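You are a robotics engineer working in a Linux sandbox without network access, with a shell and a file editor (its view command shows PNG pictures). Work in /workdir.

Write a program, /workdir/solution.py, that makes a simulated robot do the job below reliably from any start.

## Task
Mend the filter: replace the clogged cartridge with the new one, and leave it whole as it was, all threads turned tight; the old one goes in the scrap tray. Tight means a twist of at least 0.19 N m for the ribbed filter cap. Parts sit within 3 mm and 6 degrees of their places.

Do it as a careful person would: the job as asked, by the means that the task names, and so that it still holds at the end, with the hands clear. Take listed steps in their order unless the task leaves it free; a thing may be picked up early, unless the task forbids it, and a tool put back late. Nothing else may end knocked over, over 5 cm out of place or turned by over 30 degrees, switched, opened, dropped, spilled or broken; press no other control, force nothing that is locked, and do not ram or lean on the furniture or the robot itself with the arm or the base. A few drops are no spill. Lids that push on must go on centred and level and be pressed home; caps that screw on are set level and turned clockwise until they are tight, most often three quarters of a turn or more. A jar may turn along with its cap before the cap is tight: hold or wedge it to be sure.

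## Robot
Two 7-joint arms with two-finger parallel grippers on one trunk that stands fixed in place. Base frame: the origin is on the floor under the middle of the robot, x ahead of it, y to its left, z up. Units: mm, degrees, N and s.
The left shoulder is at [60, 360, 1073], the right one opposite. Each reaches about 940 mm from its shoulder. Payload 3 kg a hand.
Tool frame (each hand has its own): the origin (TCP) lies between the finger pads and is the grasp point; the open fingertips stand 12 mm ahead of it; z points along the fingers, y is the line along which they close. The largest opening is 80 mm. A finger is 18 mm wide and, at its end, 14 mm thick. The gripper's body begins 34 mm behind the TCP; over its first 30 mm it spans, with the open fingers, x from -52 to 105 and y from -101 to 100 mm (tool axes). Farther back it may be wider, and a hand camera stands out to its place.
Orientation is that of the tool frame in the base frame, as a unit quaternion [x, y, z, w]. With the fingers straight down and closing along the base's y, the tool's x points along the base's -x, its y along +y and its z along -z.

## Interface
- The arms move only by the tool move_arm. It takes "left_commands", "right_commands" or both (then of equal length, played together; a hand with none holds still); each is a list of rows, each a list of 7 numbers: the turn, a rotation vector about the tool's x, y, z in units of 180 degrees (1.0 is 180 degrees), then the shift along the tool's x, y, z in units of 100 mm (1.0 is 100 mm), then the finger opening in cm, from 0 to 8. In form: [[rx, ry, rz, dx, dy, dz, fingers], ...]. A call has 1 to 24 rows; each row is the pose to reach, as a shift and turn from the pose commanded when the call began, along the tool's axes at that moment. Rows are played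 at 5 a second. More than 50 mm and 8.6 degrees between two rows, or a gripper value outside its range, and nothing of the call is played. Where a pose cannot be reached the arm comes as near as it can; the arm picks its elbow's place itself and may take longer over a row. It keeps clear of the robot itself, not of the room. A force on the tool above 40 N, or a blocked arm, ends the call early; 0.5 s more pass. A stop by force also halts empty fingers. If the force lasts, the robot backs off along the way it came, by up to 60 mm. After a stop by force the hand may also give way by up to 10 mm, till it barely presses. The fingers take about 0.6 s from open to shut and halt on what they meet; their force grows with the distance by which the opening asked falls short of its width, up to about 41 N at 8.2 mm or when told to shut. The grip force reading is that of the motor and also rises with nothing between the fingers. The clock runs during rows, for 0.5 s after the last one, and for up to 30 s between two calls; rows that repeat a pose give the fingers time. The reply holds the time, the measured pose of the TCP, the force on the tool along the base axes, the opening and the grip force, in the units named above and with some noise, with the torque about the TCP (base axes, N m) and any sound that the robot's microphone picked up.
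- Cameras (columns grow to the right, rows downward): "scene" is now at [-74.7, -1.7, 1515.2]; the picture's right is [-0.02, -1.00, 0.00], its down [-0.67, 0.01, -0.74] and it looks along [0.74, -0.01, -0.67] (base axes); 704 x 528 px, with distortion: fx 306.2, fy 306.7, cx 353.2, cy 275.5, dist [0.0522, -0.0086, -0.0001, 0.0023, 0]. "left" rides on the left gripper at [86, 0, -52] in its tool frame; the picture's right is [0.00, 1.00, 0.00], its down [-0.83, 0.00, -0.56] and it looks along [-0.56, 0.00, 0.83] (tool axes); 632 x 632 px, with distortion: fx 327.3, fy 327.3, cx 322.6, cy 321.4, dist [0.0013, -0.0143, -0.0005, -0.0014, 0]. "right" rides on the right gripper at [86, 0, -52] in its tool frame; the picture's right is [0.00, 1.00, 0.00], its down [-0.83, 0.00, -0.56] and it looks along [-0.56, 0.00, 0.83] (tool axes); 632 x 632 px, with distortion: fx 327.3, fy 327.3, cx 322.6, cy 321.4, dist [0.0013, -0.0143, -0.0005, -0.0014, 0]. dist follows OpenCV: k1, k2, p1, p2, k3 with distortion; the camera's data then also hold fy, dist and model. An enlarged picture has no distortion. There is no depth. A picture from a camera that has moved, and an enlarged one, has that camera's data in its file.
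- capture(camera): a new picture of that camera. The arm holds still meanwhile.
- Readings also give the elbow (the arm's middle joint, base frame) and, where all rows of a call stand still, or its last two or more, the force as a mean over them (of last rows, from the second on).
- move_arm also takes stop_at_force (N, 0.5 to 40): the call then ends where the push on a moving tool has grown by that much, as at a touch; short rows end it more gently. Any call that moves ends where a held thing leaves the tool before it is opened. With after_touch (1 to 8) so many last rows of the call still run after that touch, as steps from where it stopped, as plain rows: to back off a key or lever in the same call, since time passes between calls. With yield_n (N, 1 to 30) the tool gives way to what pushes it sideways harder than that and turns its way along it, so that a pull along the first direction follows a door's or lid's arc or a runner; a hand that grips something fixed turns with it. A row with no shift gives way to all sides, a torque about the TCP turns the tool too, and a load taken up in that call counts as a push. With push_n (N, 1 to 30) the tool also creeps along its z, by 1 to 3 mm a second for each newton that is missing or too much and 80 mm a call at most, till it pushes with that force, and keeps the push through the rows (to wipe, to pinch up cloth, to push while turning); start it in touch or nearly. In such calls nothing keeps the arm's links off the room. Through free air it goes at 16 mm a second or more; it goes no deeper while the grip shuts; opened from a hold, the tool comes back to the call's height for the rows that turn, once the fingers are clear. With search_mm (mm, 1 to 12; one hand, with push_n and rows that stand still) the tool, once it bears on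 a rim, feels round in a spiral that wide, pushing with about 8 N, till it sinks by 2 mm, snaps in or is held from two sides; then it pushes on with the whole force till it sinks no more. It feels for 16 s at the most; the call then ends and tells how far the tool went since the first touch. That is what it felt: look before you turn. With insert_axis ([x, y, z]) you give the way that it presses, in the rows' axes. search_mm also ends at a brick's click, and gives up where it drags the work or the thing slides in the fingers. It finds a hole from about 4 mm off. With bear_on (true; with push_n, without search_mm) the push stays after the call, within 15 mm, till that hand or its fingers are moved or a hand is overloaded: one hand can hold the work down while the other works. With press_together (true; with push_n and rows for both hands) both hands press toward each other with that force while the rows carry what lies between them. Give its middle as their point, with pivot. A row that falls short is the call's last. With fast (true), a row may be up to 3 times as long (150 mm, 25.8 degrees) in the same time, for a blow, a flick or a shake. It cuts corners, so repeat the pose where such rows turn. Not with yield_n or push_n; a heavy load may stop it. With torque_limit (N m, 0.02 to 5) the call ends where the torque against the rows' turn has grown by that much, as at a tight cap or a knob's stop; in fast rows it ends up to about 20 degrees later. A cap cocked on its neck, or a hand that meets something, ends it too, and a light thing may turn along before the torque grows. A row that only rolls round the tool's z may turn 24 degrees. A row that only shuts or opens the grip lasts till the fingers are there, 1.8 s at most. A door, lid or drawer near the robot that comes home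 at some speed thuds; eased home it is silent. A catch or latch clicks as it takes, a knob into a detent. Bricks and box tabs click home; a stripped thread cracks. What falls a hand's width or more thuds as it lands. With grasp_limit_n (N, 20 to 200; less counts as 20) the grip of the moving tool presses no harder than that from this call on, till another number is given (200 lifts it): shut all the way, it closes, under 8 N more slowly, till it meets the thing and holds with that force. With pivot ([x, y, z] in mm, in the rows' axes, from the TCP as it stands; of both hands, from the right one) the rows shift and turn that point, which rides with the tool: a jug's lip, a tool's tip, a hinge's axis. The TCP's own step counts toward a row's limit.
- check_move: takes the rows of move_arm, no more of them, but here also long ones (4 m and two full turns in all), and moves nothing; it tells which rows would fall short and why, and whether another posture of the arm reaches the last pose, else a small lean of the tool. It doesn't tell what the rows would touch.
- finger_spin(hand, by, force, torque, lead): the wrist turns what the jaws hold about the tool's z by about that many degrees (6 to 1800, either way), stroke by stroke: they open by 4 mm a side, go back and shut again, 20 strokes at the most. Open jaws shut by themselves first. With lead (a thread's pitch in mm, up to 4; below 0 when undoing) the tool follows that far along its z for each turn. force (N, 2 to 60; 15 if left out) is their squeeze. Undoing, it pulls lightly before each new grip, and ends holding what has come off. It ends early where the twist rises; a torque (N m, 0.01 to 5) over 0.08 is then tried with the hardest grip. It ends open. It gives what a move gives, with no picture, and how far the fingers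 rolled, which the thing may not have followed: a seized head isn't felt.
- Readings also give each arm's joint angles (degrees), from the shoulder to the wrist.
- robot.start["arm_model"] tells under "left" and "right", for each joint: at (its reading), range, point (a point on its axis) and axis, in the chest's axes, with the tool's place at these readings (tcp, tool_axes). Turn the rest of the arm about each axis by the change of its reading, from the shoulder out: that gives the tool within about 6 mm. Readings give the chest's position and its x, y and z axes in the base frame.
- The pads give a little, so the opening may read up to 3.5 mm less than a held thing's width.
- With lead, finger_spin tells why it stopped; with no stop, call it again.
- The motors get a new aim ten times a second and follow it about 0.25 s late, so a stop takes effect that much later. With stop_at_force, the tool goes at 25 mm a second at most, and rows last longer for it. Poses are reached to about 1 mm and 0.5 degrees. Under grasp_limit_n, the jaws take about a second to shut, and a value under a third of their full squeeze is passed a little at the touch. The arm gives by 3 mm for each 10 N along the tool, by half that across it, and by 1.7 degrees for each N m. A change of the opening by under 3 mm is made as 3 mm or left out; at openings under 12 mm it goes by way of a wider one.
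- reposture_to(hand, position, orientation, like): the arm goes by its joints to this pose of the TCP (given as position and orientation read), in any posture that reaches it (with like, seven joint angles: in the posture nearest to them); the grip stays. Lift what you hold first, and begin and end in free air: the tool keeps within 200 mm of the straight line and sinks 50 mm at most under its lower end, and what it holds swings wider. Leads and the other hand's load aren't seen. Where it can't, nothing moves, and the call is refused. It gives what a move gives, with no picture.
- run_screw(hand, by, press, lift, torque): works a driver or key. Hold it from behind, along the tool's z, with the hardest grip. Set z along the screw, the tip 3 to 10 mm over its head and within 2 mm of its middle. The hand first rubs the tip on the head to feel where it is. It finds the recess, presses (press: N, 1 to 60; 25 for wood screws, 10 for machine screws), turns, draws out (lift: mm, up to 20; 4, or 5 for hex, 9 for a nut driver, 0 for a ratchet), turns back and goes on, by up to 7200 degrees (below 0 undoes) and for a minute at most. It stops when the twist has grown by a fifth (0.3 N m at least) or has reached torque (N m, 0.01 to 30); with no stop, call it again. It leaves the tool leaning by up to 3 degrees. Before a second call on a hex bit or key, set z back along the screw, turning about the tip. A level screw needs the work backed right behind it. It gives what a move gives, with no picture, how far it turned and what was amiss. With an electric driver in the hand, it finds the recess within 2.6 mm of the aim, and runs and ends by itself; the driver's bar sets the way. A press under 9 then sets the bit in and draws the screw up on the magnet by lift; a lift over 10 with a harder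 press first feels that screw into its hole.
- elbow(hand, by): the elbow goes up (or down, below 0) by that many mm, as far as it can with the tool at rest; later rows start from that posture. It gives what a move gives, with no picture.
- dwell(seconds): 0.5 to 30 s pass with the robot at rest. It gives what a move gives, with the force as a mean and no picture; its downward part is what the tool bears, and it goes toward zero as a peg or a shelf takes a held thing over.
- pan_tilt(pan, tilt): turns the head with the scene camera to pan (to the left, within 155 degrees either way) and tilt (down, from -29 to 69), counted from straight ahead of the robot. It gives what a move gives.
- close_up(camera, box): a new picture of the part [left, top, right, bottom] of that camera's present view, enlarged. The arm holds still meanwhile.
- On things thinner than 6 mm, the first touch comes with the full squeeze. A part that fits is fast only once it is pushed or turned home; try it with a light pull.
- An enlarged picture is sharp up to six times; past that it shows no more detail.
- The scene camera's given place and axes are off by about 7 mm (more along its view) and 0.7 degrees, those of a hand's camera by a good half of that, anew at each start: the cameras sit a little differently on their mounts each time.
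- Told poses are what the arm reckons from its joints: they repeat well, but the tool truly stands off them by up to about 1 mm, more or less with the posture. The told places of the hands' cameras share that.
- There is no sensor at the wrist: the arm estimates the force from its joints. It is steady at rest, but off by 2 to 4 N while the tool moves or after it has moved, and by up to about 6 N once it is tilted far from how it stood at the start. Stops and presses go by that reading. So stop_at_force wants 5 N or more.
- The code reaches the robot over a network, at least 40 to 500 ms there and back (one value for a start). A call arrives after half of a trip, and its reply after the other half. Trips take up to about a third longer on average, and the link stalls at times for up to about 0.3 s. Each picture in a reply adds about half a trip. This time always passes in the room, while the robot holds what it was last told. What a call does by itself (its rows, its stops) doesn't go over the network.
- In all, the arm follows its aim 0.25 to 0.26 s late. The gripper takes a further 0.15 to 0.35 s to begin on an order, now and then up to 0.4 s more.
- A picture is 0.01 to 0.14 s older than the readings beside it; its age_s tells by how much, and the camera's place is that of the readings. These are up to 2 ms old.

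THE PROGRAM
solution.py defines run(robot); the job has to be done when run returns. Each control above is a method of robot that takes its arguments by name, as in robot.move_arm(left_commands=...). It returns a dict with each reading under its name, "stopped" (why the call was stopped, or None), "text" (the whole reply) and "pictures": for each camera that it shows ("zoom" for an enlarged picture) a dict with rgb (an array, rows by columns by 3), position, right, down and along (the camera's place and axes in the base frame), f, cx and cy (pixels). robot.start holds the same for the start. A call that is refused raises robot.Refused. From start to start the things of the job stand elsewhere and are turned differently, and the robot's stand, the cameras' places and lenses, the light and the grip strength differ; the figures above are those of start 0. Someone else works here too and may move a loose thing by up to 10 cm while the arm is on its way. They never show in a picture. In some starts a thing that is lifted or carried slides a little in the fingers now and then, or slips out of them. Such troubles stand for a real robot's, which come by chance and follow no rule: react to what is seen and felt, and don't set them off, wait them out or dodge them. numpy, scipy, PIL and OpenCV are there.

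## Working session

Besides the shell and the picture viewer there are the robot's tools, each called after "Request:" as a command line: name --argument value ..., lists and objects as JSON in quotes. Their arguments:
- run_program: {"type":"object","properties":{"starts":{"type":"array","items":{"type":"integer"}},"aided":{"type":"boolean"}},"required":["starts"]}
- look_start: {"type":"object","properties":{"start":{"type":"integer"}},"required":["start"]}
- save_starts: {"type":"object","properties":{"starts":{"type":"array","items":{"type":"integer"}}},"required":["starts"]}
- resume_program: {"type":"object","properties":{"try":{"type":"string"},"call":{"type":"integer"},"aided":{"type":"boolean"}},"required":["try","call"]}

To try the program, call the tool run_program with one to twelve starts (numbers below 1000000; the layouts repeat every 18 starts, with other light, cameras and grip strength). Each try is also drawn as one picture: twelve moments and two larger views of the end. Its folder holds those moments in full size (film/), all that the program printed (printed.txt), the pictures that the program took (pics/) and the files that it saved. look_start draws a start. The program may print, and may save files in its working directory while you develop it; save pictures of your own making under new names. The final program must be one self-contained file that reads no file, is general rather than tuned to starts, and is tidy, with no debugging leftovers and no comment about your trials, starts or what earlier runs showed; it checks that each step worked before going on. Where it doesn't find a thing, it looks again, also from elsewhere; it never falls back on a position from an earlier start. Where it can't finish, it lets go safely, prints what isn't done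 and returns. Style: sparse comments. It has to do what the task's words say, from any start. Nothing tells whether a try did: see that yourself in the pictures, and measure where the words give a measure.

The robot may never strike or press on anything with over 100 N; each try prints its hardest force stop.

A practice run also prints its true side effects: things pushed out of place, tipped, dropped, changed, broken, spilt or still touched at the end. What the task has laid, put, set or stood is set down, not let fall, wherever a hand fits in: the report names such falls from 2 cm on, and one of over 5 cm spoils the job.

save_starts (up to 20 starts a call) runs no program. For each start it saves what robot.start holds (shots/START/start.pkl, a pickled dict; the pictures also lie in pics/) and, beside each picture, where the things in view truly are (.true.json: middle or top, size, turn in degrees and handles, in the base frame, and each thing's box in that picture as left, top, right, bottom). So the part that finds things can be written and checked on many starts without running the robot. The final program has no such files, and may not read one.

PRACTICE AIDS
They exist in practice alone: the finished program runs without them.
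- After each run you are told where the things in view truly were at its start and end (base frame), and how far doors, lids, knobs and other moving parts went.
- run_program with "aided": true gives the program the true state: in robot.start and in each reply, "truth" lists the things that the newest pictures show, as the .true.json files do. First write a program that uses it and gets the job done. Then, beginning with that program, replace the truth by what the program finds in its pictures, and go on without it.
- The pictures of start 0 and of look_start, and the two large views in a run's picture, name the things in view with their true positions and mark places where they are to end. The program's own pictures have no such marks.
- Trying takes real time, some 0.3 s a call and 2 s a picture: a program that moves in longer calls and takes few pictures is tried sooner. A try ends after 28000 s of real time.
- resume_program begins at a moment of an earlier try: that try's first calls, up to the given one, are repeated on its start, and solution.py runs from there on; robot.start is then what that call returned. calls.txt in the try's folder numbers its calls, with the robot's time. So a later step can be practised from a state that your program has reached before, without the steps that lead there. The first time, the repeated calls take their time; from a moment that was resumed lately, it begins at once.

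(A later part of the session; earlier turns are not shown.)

```bash
cd /workdir && cat dev/f_hands.py
```

```text
# ---------------------------------------------------------------- finding and handling

SEEN, SURE = 0.42, 0.6
# Views of a thing: the hand's extra tilt, its roll and its distance.
TWO_SIDES = ((0, -80, 55), (0, 0, 70))
ALL_ROUND = ((0, 0, 70), (0, 55, 45), (0, -105, 45), (25, -30, 40), (42, 0, 35))
# Sideways shifts to try, in the tool's axes, when a part does not go into its seat.
NUDGES = ((0, 0), (0, 0), (1.3, 0), (-1.3, 0), (0, 1.3), (0, -1.3), (2.6, 0), (-2.6, 0))
Plan = namedtuple("Plan", "arm grip part axes goal goal_axes")


def grip_on(shape, height, slant):
    """The shape in the tool's axes, gripped at that height with the fingers at that slant to its axis."""
    axis = UP @ pointing(0, slant)
    return Part(shape, -height * axis, axis)


def grips_on(shape, for_seat):
    """All ways to grip the shape, the straightest first."""
    for slant in sorted(range(-170, 181, 10), key=lambda s: abs(s - 2) + 25 * (s < 0)):
        tips = 12 * math.cos(math.radians(slant)) + 9 * abs(math.sin(math.radians(slant)))
        if for_seat and abs(slant) > 70:
            continue
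        if shape is CAP:
            yield grip_on(shape, 50 if abs(slant) <= 90 else 16, slant)
        elif shape is STOPPER:
            yield grip_on(shape, 13.5 + tips if for_seat else 10, slant)
        elif abs(slant) <= 110:
            yield grip_on(shape, 85 + max(tips, 9), slant)


def width_at(grip):
    by_knob = grip.shape is STOPPER and -grip.foot @ grip.axis > 15
    return 15.0 if by_knob else 2 * grip.shape.radius - 0.7


def opening_for(grip):
    return min(width_at(grip) + 22, 80)


def give_of(part, sideways, up):
    lean = 0.01 if BODY in part.shape.members else 2 if part.lean < 15 else 8
    return sideways, sideways, up, lean, lean


class Worker:
    """Finds, takes and sets down parts with either arm."""

    def __init__(self, robot):
        self.robot = robot
        self.right, self.left = self.arms = Arm(robot, "right"), Arm(robot, "left")
        self.head = Camera("scene")
        self.bench = Bench()
        self.busy = self.right
        self.unplaced = set()

    def travel(self, arm, position, axes):
        """Goes to a pose, over whatever stands in the way."""
        lean, roll = arm.way(position, axes)
        hull = np.vstack([PALM, finger_points(arm.width)] + ([arm.held.surface()] if arm.held else []))
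        t = np.linspace(0, 1, 16)[:, None]
        hulls = hull @ (arm.axes @ turn(lean * t) @ turn(UP * roll * t)).transpose(0, 2, 1)
        far = norm((position - arm.position)[:2]) > 80
        for height in np.arange(min(position[2], arm.position[2]), 1200, 10):
            start, end = (np.r_[p[:2], max(p[2], height)] for p in (arm.aim[0], position))
            swept = hulls + (start + t * (end - start))[:, None]
            # Long ways also pass over the height of a cartridge, wherever it may stand by now.
            if self.bench.clearance(swept).min() > (20 if far else 6) and (
                    not far or swept[..., 2].min() > self.bench.level + 125):
                break
        if start[2] > arm.aim[0][2] + 3:
            arm.move(start)
        arm.move(end, axes)
        if end[2] > position[2]:
            arm.move(position, axes)

    def rest(self, arm):
        position = np.array([400, math.copysign(350, arm.shoulder[1]), 1120])
        if norm(arm.position - position) > 20:
            self.busy = arm
            self.travel(arm, position, pointing(0))
            arm.straighten()

    def use(self, arm):
        self.rest(self.left if arm is self.right else self.right)
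        self.busy = arm

    def by_nearness(self, part):
        return sorted(self.arms, key=lambda arm: norm(part.middle - arm.shoulder))

    def overviews(self):
        """Pictures from the head: as it stands, then turned to other directions."""
        for arm in self.arms:
            self.rest(arm)
        for direction in (None, (20, 45), (-20, 45), (0, 42)):
            if direction:
                self.robot.pan_tilt(pan=direction[0], tilt=direction[1])
            yield View(self.head, self.robot.capture(camera="scene")["pictures"]["scene"])

    def view_of(self, arm, part, tilt=0, roll=0, distance=70):
        """A picture of the part from the arm's camera, if the arm gets near enough."""
        top = part.middle + UP * abs(part.axis[2]) * part.shape.height / 2
        hull = np.vstack([PALM, finger_points(80)])
        for extra, rise in itertools.product((0, 10, 20, 30, 45), (0, 30, 60, 90, 130)):
            axes = pointing(arm.bearing(top), min(tilt + extra, 50)) @ turn(UP * roll * arm.wrist_sense)
            position = top - axes[:, 2] * distance + UP * rise
            if (position[2] > self.bench.level + 130 and self.bench.clearance(position + hull @ axes.T) > 10
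                    and arm.solve(position, axes) is not None):
                self.use(arm)
                self.travel(arm, position, axes)
                return arm.look()

    def study(self, arm, guess, stances=TWO_SIDES):
        """Measures a part near the guess from several sides. Returns it with the views, or None."""
        others = self.bench.others(guess)
        for _ in range(3):
            first = self.view_of(arm, guess, *stances[0])
            if first is None:
                return None
            part = fit([first], slide([first], guess, 32, others), others, give_of(guess, 4, 1))
            hits = [(merit(first, part, others, 2), part)]
            if hits[0][0] < SURE or part.lean > 15:
                hits += self.bench.spot(first, guess.shape, guess.middle)
            score, part = max(hits, key=lambda hit: hit[0])
            log("first", part, [h[0] for h in hits], first)
            if score < SEEN:
                return None
            if norm(part.middle - guess.middle) < 40:
                break
            guess = part
        views = [first, *filter(None, (self.view_of(arm, part, *stance) for stance in stances[1:]))]
        if stances is ALL_ROUND:
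            parts = [fit(views, part, others, give_of(part, 10, 10), (6, 5, 4, 3, 2, 1, 0.7), arm.camera)]
        else:
            parts = [fit(views, hit, others, give_of(hit, 5, 3), (5, 3, 2, 1, 0.7))
                     for s, hit in hits if s > score - 0.2 and norm(hit.middle - part.middle) < 40]
        score, part = max(((np.mean([merit(v, p, others) for v in views]), p) for p in parts), key=lambda h: h[0])
        log("study", part, [merit(view, part, others) for view in views], *views)
        if score > SEEN and min(merit(view, part, others) for view in views) > SEEN - 0.15:
            return part, views

    def sightings(self, shape):
        """Places where the shape may be: as the head sees the table, then as the hands do."""
        bench, whole = self.bench, next(self.overviews())
        table = whole.project(np.pad(GRID[bench.top > 0], ((0, 0), (0, 1)), constant_values=bench.level))
        (left, top), (right, bottom) = np.clip([table.min(0) - (10, 40), table.max(0) + 10], 0, whole.size - 1)
        hits, width = [], (right - left) * 0.4
        for x in np.linspace(left, right - width, 3):
            zoom = self.robot.close_up(camera="scene", box=[int(n) for n in (x, top, x + width, bottom)])
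            hits += bench.spot(View(self.head, zoom["pictures"]["zoom"]), shape)
        tried = []
        for score, part in sorted(hits, key=lambda hit: -hit[0]):
            log("sighted", part, score)
            if score > SEEN and len(tried) < 3 and all(norm(part.middle - p) > 40 for p in tried):
                tried.append(part.middle)
                yield part
        for y, x in itertools.product((350, 100, -150, -400), (580, 820)):
            mark = resting(CAP, np.array([x, y]), bench.level + 40)
            view = self.view_of(self.by_nearness(mark)[0], mark, 0, 0, 130)
            hits = bench.spot(view, shape) if view else []
            yield from (part for score, part in hits[:1] if score > SEEN + 0.08)

    def find(self, shape):
        """Finds a loose part, beginning where it was last seen. Returns it with the views."""
        bench = self.bench
        known = [bench.whole(bench.last_seen[shape])] if shape in bench.last_seen else []
        for guess in itertools.chain(known, self.sightings(shape)):
            found = self.study(self.by_nearness(guess)[0], guess)
            bench.forget(guess)
            if found:
                return bench.note(found[0]), found[1]
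        raise Trouble(f"the {shape.name} is nowhere to be seen")

    def still_there(self, view, part, others, within=3):
        seen = fit([view], part, others, (2, 2, 0.3, 0.5, 0.5), (2, 1, 0.7))
        log("there", seen, [merit(view, seen, others), *(seen.foot - part.foot)], view)
        if merit(view, seen, others) < SEEN or norm(seen.middle - part.middle) > within:
            raise Trouble(f"the {part.shape.name} has moved")
        return seen

    def fitting_axes(self, arm, grip, part, margin):
        """Tool axes with which the arm can hold the part at that place, and well above it."""
        bench, body = self.bench, self.bench.parts[BODY]
        ignore = set(part.shape.members) | set(grip.shape.members)
        if norm((part.middle - body.foot)[:2]) < 15:
            ignore |= set(bench.whole(body).shape.members)
        hull = np.vstack([PALM, finger_points(opening_for(grip))])
        easy = pointing(arm.bearing(part.middle), 10)
        base = frame(part.axis) @ frame(grip.axis).T
        options = turn(np.arange(-180, 180, 15)[:, None] * part.axis) @ base
        for axes in options[np.argsort(-np.einsum("nij,ij->n", options, easy))]:
            position = part.foot - axes @ grip.foot
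            points = position + hull @ axes.T
            if (axes[2, 2] < -0.2 and points[:, 2].min() > bench.level and bench.clearance(points, ignore) > margin
                    and all(arm.solve(position + UP * up, axes) is not None for up in (100, 0))):
                return axes

    def plan(self, part, goals, for_seat=True, arms=None):
        """An arm and a grip that take the part from where it is to one of the goals."""
        shape = next(iter(part.shape.members))
        parts = [part, part.flipped()] if shape in (NEW, OLD) and part.lean > 45 else [part]
        for margin in (12, 4):
            for grip, arm, part in itertools.product(grips_on(shape, for_seat), arms or self.by_nearness(part), parts):
                axes = self.fitting_axes(arm, grip, part, margin)
                for goal in goals if axes is not None else ():
                    goal_axes = self.fitting_axes(arm, grip, goal, margin)
                    if goal_axes is not None:
                        return Plan(arm, grip, part, axes, goal, goal_axes)

    def parking(self, shape, lean, near):
        """Free places on the table for the shape, at that lean."""
        bench = self.bench
        places = (resting(CAP, place, bench.level + 60) for place in bench.free_places(near))
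        places = itertools.islice((p.foot for p in places if bench.clearance(p.surface(), shape.members) > 55), 16)
        return [resting(shape, place, bench.level, lean, heading)
                for place in places for heading in range(0, 360, 45 if lean else 360)]

    def reach_for(self, arm, grip, part, axes):
        """Brings the open fingers round the part."""
        position, axes = pose_for(grip, part, axes)
        self.use(arm)
        arm.opening = opening_for(grip)
        self.travel(arm, position + UP * 45, axes)
        self.still_there(arm.look(), part, self.bench.others(part))
        if arm.move(position, axes, step=5, stop_at_force=9) and norm(arm.position - position) > 5:
            raise Trouble(f"something is in the way of the {part.shape.name}")

    def close_on(self, arm, grip, limit=200):
        arm.jaws(0, grasp_limit_n=limit)
        log("closed", None, arm.width)
        if abs(arm.width - width_at(grip)) > 3.5:
            raise Trouble(f"the fingers missed the {grip.shape.name}")

    def lift(self, arm, part, height):
        self.bench.forget(part)
        self.unplaced |= set(part.shape.members)
        arm.hold(part)
        arm.held_width = arm.width
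        if arm.rise(12, 4, stop_at_force=12):
            raise Trouble(f"the {part.shape.name} is stuck")
        arm.rise(height - 12)

    def pick(self, plan):
        in_filter = norm((plan.part.middle - self.bench.parts[BODY].foot)[:2]) < 15
        self.reach_for(plan.arm, plan.grip, plan.part, plan.axes)
        self.close_on(plan.arm, plan.grip)
        clear = self.bench.level + (135 if plan.part.shape.height > 100 else 180) - plan.part.foot[2]
        self.lift(plan.arm, plan.part, clear if in_filter else 30)

    def review(self, arm):
        """Looks how the held part sits in the fingers now."""
        view, others = arm.look(), self.bench.others(arm.held)
        load = fit([view], arm.load, others, (1, 1, 1, 2, 2), (2, 1, 0.7))
        slid = slide([view], arm.load, 12, others, arm.axes.T[::2])
        slid = fit([view], slid, others, (3, 3, 3, 10, 10), (5, 3, 2, 1, 0.7))
        log("held", load, [merit(view, load, others), *(load.foot - arm.load.foot)], view)
        log("slid", slid, [merit(view, slid, others), *(slid.foot - arm.load.foot)])
        if merit(view, slid, others) > merit(view, load, others) + 0.05:
            load = slid
        if merit(view, load, others) < SEEN - 0.07:
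            raise Trouble(f"the {load.shape.name} sits badly in the fingers")
        arm.hold(load)
        return view

    def lower(self, arm, goal):
        """Lowers the load till it touches. Returns by how much it then stands above the goal."""
        above = (arm.load.foot - goal.foot)[2]
        if above < 12 or not arm.rise(6 - above, 5, stop_at_force=7):
            arm.rise((goal.foot - arm.load.foot)[2] - 8, 1.5, stop_at_force=6)
        log("lowered", arm.load, (arm.load.foot - goal.foot))
        return (arm.load.foot - goal.foot)[2]

    def release(self, arm):
        part = self.bench.note(arm.load)
        self.unplaced -= set(part.shape.members)
        arm.jaws(arm.width + 22)
        arm.rise(50)
        return part

    def seat(self, arm, goal, axes, base, height):
        """Puts the load into its seat on the base, lining the two up from that height."""
        for nudge in NUDGES:
            self.travel(arm, *pose_for(arm.held, goal.shifted(UP * height), axes))
            for _ in range(3):
                seen = self.still_there(self.review(arm), base, self.bench.others(base) + [arm.load])
                aim = goal.shifted((seen.top - base.top + unit(axes.T[:2] * [1, 1, 0]).T @ nudge) * [1, 1, 0])
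                position, axes = pose_for(arm.held, aim.shifted(UP * height), axes)
                off = norm(position - arm.position)
                arm.move(position, axes)
                if off < 2.5:
                    break
            if abs(self.lower(arm, goal)) < 3:
                return self.release(arm)
            arm.rise(height - (arm.load.foot - goal.foot)[2])
        raise Trouble(f"the {goal.shape.name} does not go into its seat")

    def bare(self, view, goal, load):
        """Whether the view shows nothing but table or tray at the goal."""
        a = np.arange(0, 6.2, 0.3)
        ring = np.column_stack([np.cos(a), np.sin(a), 0 * a])
        floor = np.r_[goal.middle[:2], self.bench.level] + np.vstack([ring * r for r in (12, 28, 44)])
        rays = floor[:, None] + np.linspace(0, 1, 80)[:, None] * (view.eye - floor)[:, None]
        pixels = view.project(floor)
        seen = view.shows(pixels) & ~(load.contains(rays) | view.in_hand(rays)).any(1)
        colour = RED if self.bench.tray and self.bench.in_tray(goal.middle) else GREEN
        share = (sample(view.classes[..., colour].copy(), pixels)[seen] > 0.3).sum()
        log("bare", None, [share, seen.sum()])
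        return share >= 0.75 * seen.sum()

    def set_down(self, arm, goal, axes):
        """Sets the load down on the table or in the tray."""
        self.travel(arm, *pose_for(arm.held, goal.shifted(UP * 125), axes))
        if not self.bare(self.review(arm), goal, arm.load):
            raise Trouble(f"the place for the {goal.shape.name} is not free")
        for _ in range(3):
            arm.move(*pose_for(arm.held, goal.shifted(UP * 25), axes))
            self.review(arm)
            arm.move(*pose_for(arm.held, goal.shifted(UP * 20), axes))
            if abs(self.lower(arm, goal)) < 6:
                return self.release(arm)
        raise Trouble(f"the {goal.shape.name} does not come down where it should")

    def park(self, arm, near):
        """Sets the load down on a free place."""
        shape = arm.held.shape
        for margin, lean in itertools.product((20, 4), shape.leans[:2]):
            for goal in self.parking(shape, lean, near):
                axes = self.fitting_axes(arm, arm.held, goal, margin)
                if axes is not None:
                    return self.set_down(arm, goal, axes)
        raise Trouble(f"there is no room for the {shape.name}")

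    def fetch(self, part, goals):
        """Takes the part so that it can be put at one of the goals; first turns or moves it, if need be."""
        for _ in range(4):
            plan = self.plan(part, goals, goals[0].lean < 45) or self.plan(part, goals[1:], False)
            if plan:
                self.pick(plan)
                return plan
            shape = next(iter(part.shape.members))
            leans = (37, 50, 60, 120, 135) if shape is STOPPER else (0, 90)
            stopovers = (self.parking(part.shape, lean, np.array([560, 0])) for lean in leans)
            plan = next(filter(None, (self.plan(part, places, False) for places in stopovers)), None)
            if not plan:
                break
            self.pick(plan)
            self.set_down(plan.arm, plan.goal, plan.goal_axes)
            part = self.find(shape)[0]
        raise Trouble(f"the {part.shape.name} cannot be gripped where it is")

    def let_go(self):
        """After a trouble: frees the busy hand and raises it."""
        arm = self.busy
        for shape in self.unplaced - set(self.bench.parts):
            self.bench.last_seen[shape] = resting(shape, arm.position, self.bench.level, shape.leans[0])
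        if arm.held:
            try:
                arm.rise(max(self.bench.level + 190 - arm.load.surface()[:, 2].min(), 1))
                self.park(arm, arm.position)
                return
            except Trouble as trouble:
                print(f"Trouble: {trouble}.")
        if arm.held:
            arm.rise(self.bench.level - 10 - arm.load.surface()[:, 2].min(), 4, stop_at_force=7)
            self.bench.last_seen.update({shape: arm.load._replace(shape=shape) for shape in arm.held.shape.members})
        arm.jaws(max(arm.opening, arm.width + 15 * (arm.opening == 0), 30))
        arm.rise(min(max(self.bench.level + 220 - arm.position[2], 5), 150))
```

```bash
cd /workdir && cat dev/g_job.py dev/z_dev.py
```

```text
# ---------------------------------------------------------------- the job

STROKE = 150.0
LEAD = PITCH * STROKE / 360
WRIST_LOW, WRIST_HIGH = -120.0, 30.0
# The arm's torque reading wanders by some 0.15 N m, so the cap is turned well past the 0.19 N m asked.
FIRM_TWIST = 0.45
TRIES = 7


class Job(Worker):
    def __init__(self, robot):
        super().__init__(robot)
        self.surveyed = self.tight = self.checked = False

    @property
    def body(self):
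        return self.bench.parts[BODY]

    def inside(self, shape):
        return shape in self.bench.parts and shape in self.bench.whole(self.body).shape.members

    def gap(self, shape):
        """How high a part stands above its seat."""
        return (self.bench.parts[shape].foot - self.body.foot)[2] - SEATS[shape]

    def home(self, shape, play=0.0):
        return (self.inside(shape) and shape not in self.unplaced and self.bench.parts[shape].lean < 5
                and -3 < self.gap(shape) < 2.2 + play)

    def scrapped(self):
        old = self.bench.parts.get(OLD)
        return bool(old and self.bench.tray and OLD not in self.unplaced and self.bench.in_tray(old.middle, 15)
                    and old.surface()[:, 2].min() < self.bench.level + 15)

    def survey(self):
        """Finds the things, and learns on the filter how the cameras sit."""
        bench = self.bench
        for view in self.overviews():
            bench.chart(view)
            bench.find_card(view)
            hits = bench.spot(view, CLOSED)
            if hits and hits[0][0] > SEEN:
                break
        else:
            raise Trouble("the filter is nowhere to be seen")
        closed = bench.note(hits[0][1])
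        for arm in self.arms:
            found = self.study(arm, closed, ALL_ROUND)
            if not found:
                raise Trouble("the filter is not where it seemed to be")
            closed = bench.note(found[0])
        bench.level = closed.foot[2]
        bench.note(closed._replace(shape=CLOSED.under(OLD, SEATS[OLD]).under(STOPPER, SEATS[STOPPER])))
        view = next(self.overviews())
        for _, seen in bench.spot(view, CLOSED, closed.middle)[:1]:
            turned = swing(unit(seen.middle - view.eye), unit(closed.middle - view.eye))
            self.head.error[3:] += turned @ view.told_axes * (norm(turned) < 3)
        log("cameras", None, [*self.left.camera.error, *self.right.camera.error, *self.head.error[3:]])
        bench.chart(view)
        bench.find_card(view)
        bench.find_tray(view)
        for score, new in bench.spot(view, NEW, leans=(0,))[:1]:
            log("new", new, score, view)
            if score > SEEN:
                bench.note(new)
        self.surveyed = True

    def seated(self, views, guess, play):
        """Notes the part if the views show it up to that far above or below the guess."""
        others = self.bench.others(guess)
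        part = fit(views, slide(views, guess, play, others, UP[None]), others, (2, 2, 0.01 + play / 5, 2, 2))
        merits = [merit(view, part, others) for view in views]
        log("seated", part, [*merits, *(part.foot - guess.foot)], *views)
        if np.mean(merits) > (SEEN if play else SEEN - 0.12):
            return self.bench.note(part)

    def inspect(self, arm):
        """Measures the filter, and sees what it holds."""
        bench = self.bench
        whole = bench.whole(self.body)
        loosely_capped = whole._replace(shape=BODY.under(CAP, SEATS[CAP] + THREAD))
        for guess in itertools.chain((whole, self.body, loosely_capped), self.sightings(whole.shape)):
            found = self.study(arm, guess)
            if found:
                break
        else:
            raise Trouble("the filter is nowhere to be seen")
        whole, views = bench.note(found[0]._replace(shape=whole.shape)), found[1]
        if CAP in whole.shape.members or CAP not in bench.parts:
            bench.parts.pop(CAP, None)
            self.seated(views, self.body.carrying(CAP, SEATS[CAP] + THREAD * 0.7), 12)
        if not self.inside(CAP):
            for shape in (STOPPER, OLD, NEW):
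                if shape in whole.shape.members or shape not in bench.parts:
                    bench.parts.pop(shape, None)
                    self.seated(views, self.body.carrying(shape, SEATS[shape]), 0 if self.inside(STOPPER) else 12)
        bench.note(fit(views, self.body, bench.others(self.body), give_of(self.body, 2, 1)))

    def locate(self, shape):
        """A part with what stands on it, whether in the filter or loose."""
        return self.bench.whole(self.bench.parts[shape]) if self.inside(shape) else self.find(shape)[0]

    def straddle_cap(self):
        """Brings a hand straight down round the cap. Returns the arm and the grip."""
        cap, grip = self.bench.parts[CAP]._replace(axis=UP), grip_on(CAP, 48, 0)
        for arm in self.arms:
            axes = pointing(arm.bearing(cap.foot))
            if arm.solve(cap.top + UP * 60, axes) is not None:
                self.reach_for(arm, grip, cap, axes)
                return arm, grip
        raise Trouble("the cap is out of reach")

    def regrip(self, arm, grip, wrist, limit=200):
        """Opens, turns the wrist to that angle and grips the cap again."""
        if arm.opening == 0:
            arm.jaws(opening_for(grip))
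        arm.roll(wrist * arm.wrist_sense - arm.joints[6] * arm.wrist_sense, rate=22)
        self.close_on(arm, grip, limit)

    def stroke(self, arm, degrees, rate, **options):
        """Turns the cap, following its thread."""
        before = arm.aim[0]
        stopped = arm.roll(degrees, PITCH * degrees / 360, rate, **options)
        if not stopped:
            gap = np.clip(self.gap(CAP) + (arm.aim[0] - before)[2], 0, THREAD)
            self.bench.note(self.bench.parts[CAP].shifted(UP * (gap - self.gap(CAP))))
        return stopped

    def take_cap_off(self):
        self.tight = False
        left = THREAD + 0.5 - self.gap(CAP)
        arm, grip = self.straddle_cap()
        for _ in range(14):
            self.regrip(arm, grip, WRIST_HIGH)
            self.stroke(arm, -STROKE, 18)
            left -= LEAD
            if left < 0:
                before = arm.position[2]
                arm.rise(4, 2)
                log("pull", None, arm.position[2] - before)
                if arm.position[2] - before > 2.6:
                    break
                arm.rise(-4 - LEAD)
        else:
            raise Trouble("the cap does not come off")
        self.lift(arm, self.bench.parts[CAP].shifted(UP * 4), 62)
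        self.park(arm, self.body.foot + [0, math.copysign(120, arm.shoulder[1]), 0])

    def find_tray(self):
        if not any(self.bench.find_tray(view) for view in self.overviews()):
            raise Trouble("the tray is nowhere to be seen")

    def scrap_old(self):
        old, tray = self.locate(OLD), self.bench.tray
        heading = math.degrees(math.atan2(tray.axes[1, 0], tray.axes[0, 0]))
        goals = [resting(old.shape, tray.origin, self.bench.level + TRAY_FLOOR, lean, heading + turned)
                 for lean, turned in ((0, 0), (90, 0), (90, 180))]
        plan = self.fetch(old, goals[1:] if old.lean > 45 else goals[:1])
        old = self.set_down(plan.arm, plan.goal, plan.goal_axes)
        try:
            self.still_there(plan.arm.look(), old, self.bench.others(old), 6)
        except Trouble:
            self.find(OLD)

    def insert_new(self):
        goal = self.body.carrying(NEW, SEATS[NEW])
        plan = self.fetch(self.locate(NEW), [goal])
        self.seat(plan.arm, goal, plan.goal_axes, self.body, 94)

    def insert_stopper(self):
        bench = self.bench
        stopper = bench.parts[STOPPER] if self.inside(STOPPER) else None
        if not stopper and OLD in bench.parts and STOPPER in bench.whole(bench.parts[OLD]).shape.members:
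            old, views = self.find(OLD)
            bench.parts.pop(STOPPER, None)
            stopper = self.seated(views, old.carrying(STOPPER, SEATS[STOPPER] - SEATS[OLD]), 10)
        new = bench.parts[NEW]
        goal = new.carrying(STOPPER, SEATS[STOPPER] - SEATS[NEW])
        plan = self.fetch(stopper or self.find(STOPPER)[0], [goal])
        self.seat(plan.arm, goal, plan.goal_axes, new, 16)

    def put_cap_on(self):
        goal = self.body.carrying(CAP, SEATS[CAP] + THREAD)
        plan = self.fetch(self.locate(CAP), [goal])
        self.seat(plan.arm, goal, plan.goal_axes, self.bench.whole(self.body), 64)

    def tighten(self):
        arm, grip = self.straddle_cap()
        free = []
        for count in range(12):
            self.regrip(arm, grip, WRIST_LOW, 25)
            if count == 0:
                arm.rise(-1)
            for _ in range(1 if self.gap(CAP) > LEAD + 1 else 3):
                far = self.gap(CAP) > LEAD + 1
                free.append(arm.twist)
                stopped = self.stroke(arm, STROKE if far else STROKE / 3, 15 if far else 3, torque_limit=FIRM_TWIST)
                log("stroke", None, [self.gap(CAP), arm.joints[6], free[-1], arm.twist, bool(stopped)])
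                for _ in range(12 if stopped else 0):
                    arm.roll(2)
                    twist = arm.twist - np.median(free)
                    log("twist", None, twist)
                    if twist > FIRM_TWIST:
                        arm.jaws(opening_for(grip))
                        arm.rise(50)
                        self.tight = True
                        return
                if far or stopped:
                    break
        raise Trouble("the cap does not get tight")

    def check(self):
        self.find_tray()
        self.find(OLD)
        self.checked = True

    def undone(self):
        """The steps still to do, in their order, with the arm that looks at the filter before each."""
        if not self.surveyed:
            return [(self.survey, None)]
        filled = self.home(NEW) and self.home(STOPPER)
        cocked = self.tight and not self.home(CAP)
        return [(step, arm) for step, arm, needed in (
            (self.take_cap_off, self.right, self.inside(CAP) and (cocked or not filled)),
            (self.scrap_old, self.left, not self.scrapped()),
            (self.insert_new, self.right, not self.home(NEW)),
            (self.insert_stopper, self.left, not self.home(STOPPER)),
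            (self.put_cap_on, self.right, not self.home(CAP, THREAD + 1)),
            (self.tighten, self.right, not self.tight),
            (self.check, self.right, not self.checked)) if needed]

    def work(self):
        tries = Counter()
        while self.undone():
            step, arm = self.undone()[0]
            tries[step] += 1
            if tries[step] > TRIES:
                break
            try:
                if step == self.scrap_old:
                    self.find_tray()
                if arm:
                    self.inspect(arm)
                if step == self.undone()[0][0]:
                    print("==", step.__name__)
                    step()
            except Trouble as trouble:
                print(f"Trouble: {trouble}.")
                self.let_go()


def run(robot):
    job = Job(robot)
    job.work()
    for arm in job.arms:
        job.rest(arm)
    print("undone:", [step.__name__ for step, _ in job.undone()])


# ---- development wrapper
import pickle, time, traceback
np.set_printoptions(precision=2, suppress=True, linewidth=200)
TRUE_NAMES = {NEW: 'cartridge', OLD: 'clogged cartridge', CAP: 'ribbed filter cap', STOPPER: 'cartridge stopper', BODY: 'washer filter body'}
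DEV = dict(truth={}, n=0, clock=0, calls=[], views=[], hook=None)
class Spy:
    def __init__(s, robot):
        s._r = robot; s.start = robot.start; s.Refused = robot.Refused; s._see('start', {}, robot.start); DEV['n'] = 0
    def _see(s, name, kw, r):
        DEV['n'] += 1; DEV['clock'] = r.get('clock', DEV['clock'])
        for t in r.get('truth', []):
            if 'centre' in t: DEV['truth'][t['name']] = (DEV['n'], t)
        c = dict(r)
        if 'pictures' in c: c['pictures'] = {k: {a: b for a, b in p.items() if a != 'rgb'} for k, p in c['pictures'].items()}
        DEV['calls'].append((name, kw, c))
        if r.get('stopped'): print('      stop:', r['stopped'][:200])
        ex = {k: v for k, v in r.items() if not k.startswith(('left_', 'right_', 'chest', 'head', 'text', 'truth', 'pictures', 'clock', 'stopped', 'arm_model', 'taken', 'left joints', 'right joints'))}
        if ex: print('      extra', DEV['n'], ex)
    def __getattr__(s, name):
        def call(**kw):
            r = getattr(s._r, name)(**kw); s._see(name, kw, r); return r
        return call
_View_init = View.__init__
def _init(self, camera, picture, jaws=None):
    _View_init(self, camera, picture, jaws); self.n = DEV['n']
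View.__init__ = _init
def log(tag, part, values=None, *views):
    s = '%3d %4.0fs %-7s' % (DEV['n'], DEV['clock'], tag)
    if part is not None:
        kind = next(iter(part.shape.members)); m = part.point(kind.height / 2)
        s += ' %s%s %s %.0f*' % (kind.name[:7], '+' * (len(part.shape.members) - 1), m.round(0), part.lean)
        n, t = DEV['truth'].get(TRUE_NAMES[kind], (0, None))
        if t:
            s += ' err %s %s*%s' % ((m - t['centre']).round(1), t['tilt'], '' if n == DEV['n'] else ' (@%d)' % n)
        for v in views:
            DEV['views'].append((tag, v.n, v.camera.name, v.camera.error.copy(), v.jaws, [(k.name, h) for k, h in part.shape.members.items()], part.foot, part.axis))
    OUT.append(s + ' ' + ('' if values is None else str(np.array(values, float).round(2))))
OUT = []
_print = print
def print(*a):
    s = ' '.join(map(str, a)); OUT.append(s)
    if not s.startswith(('      stop: stopped in row', '==')) or 'as much as was asked' not in s and 'torque grew' not in s and not s.startswith('=='):
        _print('[%d %.0fs]' % (DEV['n'], DEV['clock']), s[:260] if 'Traceback' not in s else s[-900:])
_run = run
def run(robot):
    t = time.process_time()
    try:
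        _run(Spy(robot))
    except Exception:
        print(traceback.format_exc())
    print('cpu', time.process_time() - t, 'clock', DEV['clock'])
    open('log.txt', 'w').write('\n'.join(OUT) + '\n')
    pickle.dump(dict(calls=DEV['calls'], views=DEV['views']), open('rec.pkl', 'wb'))
```

Request:
run_program --starts '[13,0,9]' --aided true

```text
start 13: the program ran to its end; ended at 518 s after 245 calls; force stops 0; side effects: none; picture: runs/015_start13/film.png
truly, at the start (base frame, mm): washer filter body middle [686.0, 8.0, 802.0], turned -77.0 degrees; cartridge middle [647.0, -194.0, 794.0], turned -155.0 degrees; ribbed filter cap middle [686.0, 8.0, 882.0], turned -77.0 degrees; clogged cartridge middle [686.0, 8.0, 837.0], turned -77.0 degrees; scrap tray top [620.0, 310.0, 744.0], turned -90.0 degrees; scrap tray middle [620.0, 310.0, 757.0], turned -90.0 degrees
truly, at the end (base frame, mm): washer filter body middle [685.0, 8.0, 802.0], turned -77.0 degrees; cartridge middle [685.0, 8.0, 837.0], turned -136.0 degrees; ribbed filter cap middle [685.0, 8.0, 882.0], turned -123.0 degrees; clogged cartridge middle [621.0, 315.0, 798.0], turned -42.0 degrees; scrap tray top [620.0, 310.0, 744.0], turned -90.0 degrees; scrap tray middle [620.0, 310.0, 757.0], turned -90.0 degrees
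[245 518s] undone: []
[245 518s] cpu 15.523812805000002 clock 517.5

start 0: the program ran to its end; ended at 1353 s after 541 calls; force stops 0; side effects: none; picture: runs/015_start0/film.png
truly, at the start (base frame, mm): washer filter body middle [741.0, -124.0, 802.0], turned -112.0 degrees; cartridge middle [674.0, -344.0, 794.0], turned -13.0 degrees; ribbed filter cap middle [741.0, -124.0, 882.0], turned -112.0 degrees; clogged cartridge middle [741.0, -124.0, 837.0], turned -112.0 degrees; scrap tray top [670.0, 260.0, 744.0], turned -90.0 degrees; scrap tray middle [670.0, 260.0, 757.0], turned -90.0 degrees
truly, at the end (base frame, mm): washer filter body middle [741.0, -125.0, 802.0], turned -112.0 degrees; cartridge middle [741.0, -125.0, 837.0], turned 4.0 degrees; ribbed filter cap middle [741.0, -125.0, 882.0], turned -162.0 degrees; clogged cartridge middle [673.0, 263.0, 798.0], turned -91.0 degrees; scrap tray top [670.0, 260.0, 744.0], turned -90.0 degrees
[541 1353s] undone: []
[541 1353s] cpu 27.182365081 clock 1353.2

start 9: the program ran to its end; ended at 574 s after 243 calls; force stops 0; side effects: none; picture: runs/015_start9/film.png
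truly, at the start (base frame, mm): washer filter body middle [807.0, -108.0, 802.0], turned -63.0 degrees; cartridge middle [664.0, -138.0, 794.0], turned 28.0 degrees; ribbed filter cap middle [807.0, -108.0, 882.0], turned -63.0 degrees; clogged cartridge middle [807.0, -108.0, 837.0], turned -63.0 degrees; scrap tray top [770.0, 360.0, 744.0], turned -90.0 degrees; scrap tray middle [770.0, 360.0, 757.0], turned -90.0 degrees
truly, at the end (base frame, mm): washer filter body middle [807.0, -109.0, 802.0], turned -63.0 degrees; cartridge middle [807.0, -109.0, 837.0], turned 27.0 degrees; ribbed filter cap middle [807.0, -109.0, 882.0], turned -82.0 degrees; clogged cartridge middle [768.0, 370.0, 798.0], turned -29.0 degrees; scrap tray top [770.0, 360.0, 744.0], turned -90.0 degrees
[243 574s] undone: []
[243 574s] cpu 16.210206189 clock 574.3
```

```bash
cd /workdir && cat runs/015_start13/log.txt
```

```text
== survey
  5   11s first   filter+ [687.   9. 805.] 0* err [0.6 0.5 2.6] 0* [0.72]
 14   31s study   filter+ [685.   8. 803.] 0* err [-1.3  0.   1.4] 0* [0.72 0.65 0.69 0.69 0.66]
 17   41s first   filter+ [684.   6. 806.] 0* err [-1.7 -1.6  3.8] 0* [0.72]
 26   60s study   filter+ [686.   7. 804.] 0* err [-0.4 -1.2  1.9] 0* [0.66 0.72 0.45 0.58 0.65]
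 28   66s cameras [ 0.49  0.01  2.31  0.1   0.11 -0.04  0.2  -2.88  0.   -0.18  0.12 -0.19  1.18  0.66 -0.13]
 28   66s new     new car [ 650. -197.  795.] 0* err [ 3.2 -3.1  1. ] 0* 0.77
 31   74s first   filter+++ [685.   8. 804.] 0* err [-1.2 -0.4  1.7] 0* [0.74]
 33   78s study   filter+++ [685.   8. 803.] 0* err [-1.3 -0.4  1.5] 0* [0.69 0.72]
 33   78s seated  cap [685.   8. 883.] 0* err [-1.3 -0.3  0.9] 0* [ 0.75  0.77  0.01 -0.04 -6.32]
== take_cap_off
 35   80s there   cap [684.   8. 883.] 0* err [-1.6 -0.4  0.7] 0* [ 0.78 -0.44 -0.06 -0.16]
 38   87s closed  53.4
 42   95s closed  54.5
 46  103s closed  54.5
 50  111s closed  54.5
 54  120s closed  54.5
 58  127s closed  54.5
 62  136s closed  54.3
 66  144s closed  54.3
 68  148s pull    3.7
 75  164s held    cap [ 550. -120.  899.] 0* err [-0.9  0.1  0. ] 0* [ 0.72  0.07 -0.09 -0.14]
 75  164s slid    cap [ 550. -120.  899.] 0* err [-0.9  0.1  0. ] 0* [ 0.72  0.07 -0.09 -0.14]
 75  164s bare    [63. 63.]
 77  166s held    cap [ 550. -120.  799.] 0* err [-0.7  0.3 -0.4] 0* [ 0.71  0.02 -0.2  -0.13]
 77  166s slid    cap [ 550. -120.  799.] 0* err [-0.7  0.3 -0.4] 0* [ 0.71  0.02 -0.21 -0.14]
      stop: stopped in row 9 (right hand): the force on the tool changed by as much as was asked; the commanded pose now lies on the row's line, as far along as the tool got
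 80  172s lowered cap [ 550. -120.  773.] 0* err [-1.1  0.4  0.1] 0* [-0.    0.47 -1.27]
 88  187s first   filter++ [685.   6. 804.] 0* err [ 0.3 -1.7  1.5] 0* [0.6]
 90  192s study   filter++ [685.   7. 804.] 0* err [ 0.5 -1.4  2.1] 0* [0.56 0.57]
 90  192s seated  stopper [685.   6. 898.] 1* err [ 0.5 -0.7  1.7] 0* [ 0.75  0.71 -0.05 -0.02 -0.41]
 90  192s seated  old car [685.   7. 839.] 1* err [ 0.3 -0.5  1.6] 0* [ 0.42  0.39 -0.93  0.52  0.01]
== scrap_old
 92  194s there   old car+ [685.   7. 838.] 1* err [-0.1 -0.2  1.4] 0* [ 0.64 -0.21  0.23 -0.25]
 94  199s closed  32.9
100  210s held    old car+ [623. 314. 923.] 1* err [ 1.  -1.1  0.6] 1* [ 0.69  1.48 -0.45 -0.67]
100  210s slid    old car+ [623. 314. 922.] 1* err [ 1.4 -1.1 -0.2] 1* [ 0.71  1.66 -0.44 -1.48]
100  210s bare    [63. 63.]
102  212s held    old car+ [623. 315. 824.] 0* err [ 1.2 -0.5  0.5] 0* [ 0.71 -0.07 -0.15 -0.8 ]
102  212s slid    old car+ [623. 315. 824.] 0* err [ 1.2 -0.5  0.5] 0* [ 0.71 -0.01 -0.13 -0.84]
      stop: stopped in row 8 (left hand): the force on the tool changed by as much as was asked; the commanded pose now lies on the row's line, as far along as the tool got
105  217s lowered old car+ [623. 315. 798.] 0* err [ 1.7 -0.4  0.2] 0* [ 0.23 -0.62 -1.26]
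108  220s there   old car+ [623. 314. 798.] 0* err [ 1.5 -0.5  0.1] 0* [ 0.74 -0.05  0.15 -0.06]
113  232s first   filter [684.   9. 802.] 0* err [-0.6  0.7  0.2] 0* [0.7]
115  237s study   filter [685.   8. 803.] 0* err [-0.4  0.4  0.6] 0* [0.67 0.64]
== insert_new
117  241s first   new car [ 647. -193.  794.] 0* err [-0.5  1.1 -0.1] 0* [0.8]
119  246s study   new car [ 647. -193.  794.] 0* err [-0.4  0.7  0.3] 0* [0.8 0.8]
121  247s there   new car [ 647. -193.  794.] 0* err [-0.2  0.8  0.1] 0* [ 0.8   0.49  0.16 -0.25]
123  252s closed  32.9
129  261s held    new car [686.   8. 931.] 1* err [-0.3  0.9 -0. ] 0* [ 0.68  1.27 -0.21 -0.61]
129  261s slid    new car [687.   8. 931.] 1* err [ 0.6  1.4 -0.4] 0* [ 0.68  0.96 -0.36 -0.96]
129  261s there   filter [685.   8. 803.] 0* err [-0.5  0.2  0.5] 0* [ 0.65 -0.24 -0.18 -0.06]
      stop: stopped in row 10 (right hand): the force on the tool changed by as much as was asked; the commanded pose now lies on the row's line, as far along as the tool got
132  271s lowered new car [686.   8. 837.] 0* err [-0.4  0.4 -0.2] 0* [ 0.93  0.13 -0.32]
138  286s first   filter+ [685.   6. 803.] 0* err [ 0.3 -1.6  0.8] 0* [0.63]
140  290s study   filter+ [686.   7. 804.] 0* err [ 0.6 -1.2  1.5] 0* [0.57 0.64]
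140  290s seated  new car [685.   7. 838.] 0* err [-0.6 -1.1  0.7] 0* [ 0.64  0.68 -0.36  0.02 -0.35]
== insert_stopper
142  294s first   old car+ [622. 313. 798.] 0* err [ 0.6 -1.7  0.2] 0* [0.7]
144  299s study   old car+ [622. 314. 800.] 0* err [ 0.6 -0.9  1.9] 0* [0.61 0.65]
144  299s seated  stopper [622. 314. 858.] 1* err [ 0.5 -0.9  1.4] 0* [ 0.74  0.75 -0.16  0.21 -0.9 ]
146  302s there   stopper [621. 314. 858.] 1* err [ 0.5 -0.7  1.4] 0* [ 0.76 -0.03  0.18 -0.08]
148  306s closed  14.5
154  316s held    stopper [686.   6. 912.] 0* err [ 0.7 -0.9  0.3] 1* [ 0.65  0.13 -0.38 -0.74]
154  316s slid    stopper [686.   6. 912.] 1* err [ 1.4 -1.1 -0.2] 1* [ 0.64  1.2  -0.59 -1.29]
154  316s there   new car [686.   7. 838.] 0* err [-0.3 -1.1  0.6] 0* [ 0.62  0.39  0.06 -0.09]
      stop: stopped in row 9 (left hand): the force on the tool changed by as much as was asked; the commanded pose now lies on the row's line, as far along as the tool got
157  321s lowered stopper [686.   7. 897.] 0* err [-0.1 -0.9  0. ] 1* [ 0.16  0.16 -0.09]
163  336s first   filter++ [684.   8. 803.] 0* err [-0.5  0.1  1.2] 0* [0.66]
165  340s study   filter++ [685.   8. 803.] 0* err [-0.5  0.   1.4] 0* [0.61 0.66]
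165  340s seated  stopper [685.   8. 897.] 1* err [-1.1  0.4  0.6] 0* [ 0.72  0.74  0.17  0.11 -0.74]
165  340s seated  new car [684.   7. 838.] 2* err [-1.6 -0.8  0.9] 0* [ 0.39  0.46 -0.73 -2.53  0.03]
== put_cap_on
167  345s first   cap [ 550. -120.  774.] 0* err [-1.3 -0.1  0.9] 0* [0.78]
169  350s study   cap [ 550. -120.  774.] 0* err [-1.3 -0.2  1. ] 0* [0.77 0.78]
171  352s there   cap [ 550. -120.  774.] 0* err [-1.4 -0.1  0.7] 0* [ 0.79 -0.1   0.15 -0.23]
173  357s closed  54.5
179  367s held    cap [684.   9. 955.] 0* err [-0.8  0.  -0.6] 0* [ 0.74  0.03  0.5  -1.03]
179  367s slid    cap [684.   9. 955.] 0* err [-0.7  0.  -0.6] 0* [ 0.74  0.06  0.52 -1.05]
179  367s there   filter++ [685.   8. 803.] 0* err [-0.3  0.2  1.2] 0* [ 0.62  0.18  0.19 -0.09]
      stop: stopped in row 8 (right hand): the force on the tool changed by as much as was asked; the commanded pose now lies on the row's line, as far along as the tool got
182  375s lowered cap [685.   8. 891.] 0* err [-0.2  0.4 -0.3] 0* [ 0.48  0.36 -0.98]
186  382s first   filter+++ [684.   8. 804.] 0* err [-0.6 -0.   2.3] 0* [0.75]
188  387s study   filter+++ [684.   8. 804.] 0* err [-0.6  0.1  2.3] 0* [0.73 0.72]
188  387s seated  cap [684.   8. 892.] 0* err [-0.6  0.1  0.8] 0* [ 0.77  0.76 -0.01 -0.1   1.71]
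== tighten
190  389s there   cap [685.   8. 891.] 0* err [-0.4  0.2  0.3] 0* [ 0.77  0.19  0.09 -0.45]
193  396s closed  54.3
195  402s stroke  [ 6.79 27.3  -0.27 -0.03  0.  ]
198  407s closed  54.3
199  410s stroke  [ 5.54 30.3  -0.16 -0.05  0.  ]
202  416s closed  54.3
203  420s stroke  [ 4.29 30.1  -0.31 -0.07  0.  ]
206  426s closed  54.3
207  429s stroke  [ 3.04 30.   -0.21 -0.07  0.  ]
210  434s closed  54.3
211  437s stroke  [ 1.79 30.   -0.19 -0.09  0.  ]
214  442s closed  54.3
215  447s stroke  [  1.37 -62.9   -0.01  -0.13   0.  ]
216  451s stroke  [  0.96 -16.2   -0.13  -0.12   0.  ]
217  455s stroke  [ 0.54 29.7  -0.12 -0.02  0.  ]
220  461s closed  54.1
221  466s stroke  [  0.12 -62.7   -0.2   -0.08   0.  ]
222  470s stroke  [  0.   -16.1   -0.08  -0.05   0.  ]
223  474s stroke  [ 0.   30.   -0.05  0.06  0.  ]
226  480s closed  54.1
      stop: stopped in row 10 (right hand): the torque grew by the amount asked; the commanded pose is now the measured one
227  484s stroke  [  0.   -85.4   -0.22  -0.41   1.  ]
228  485s twist   0.34
229  486s twist   0.38
230  487s twist   0.54
234  491s first   filter+++ [684.   8. 804.] 0* err [-0.6 -0.2  1.5] 0* [0.74]
236  496s study   filter+++ [684.   8. 804.] 0* err [-0.5 -0.2  1.6] 0* [0.72 0.72]
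236  496s seated  cap [684.   8. 883.] 0* err [-0.5 -0.2  1. ] 0* [ 0.78  0.78 -0.02 -0.2  -6.34]
== check
241  508s first   old car [622. 313. 798.] 0* err [ 0.6 -1.6  0.3] 0* [0.8]
243  512s study   old car [622. 314. 799.] 0* err [ 0.7 -0.7  1. ] 0* [0.72 0.76]
undone: []
cpu 15.523812805000002 clock 517.5
```

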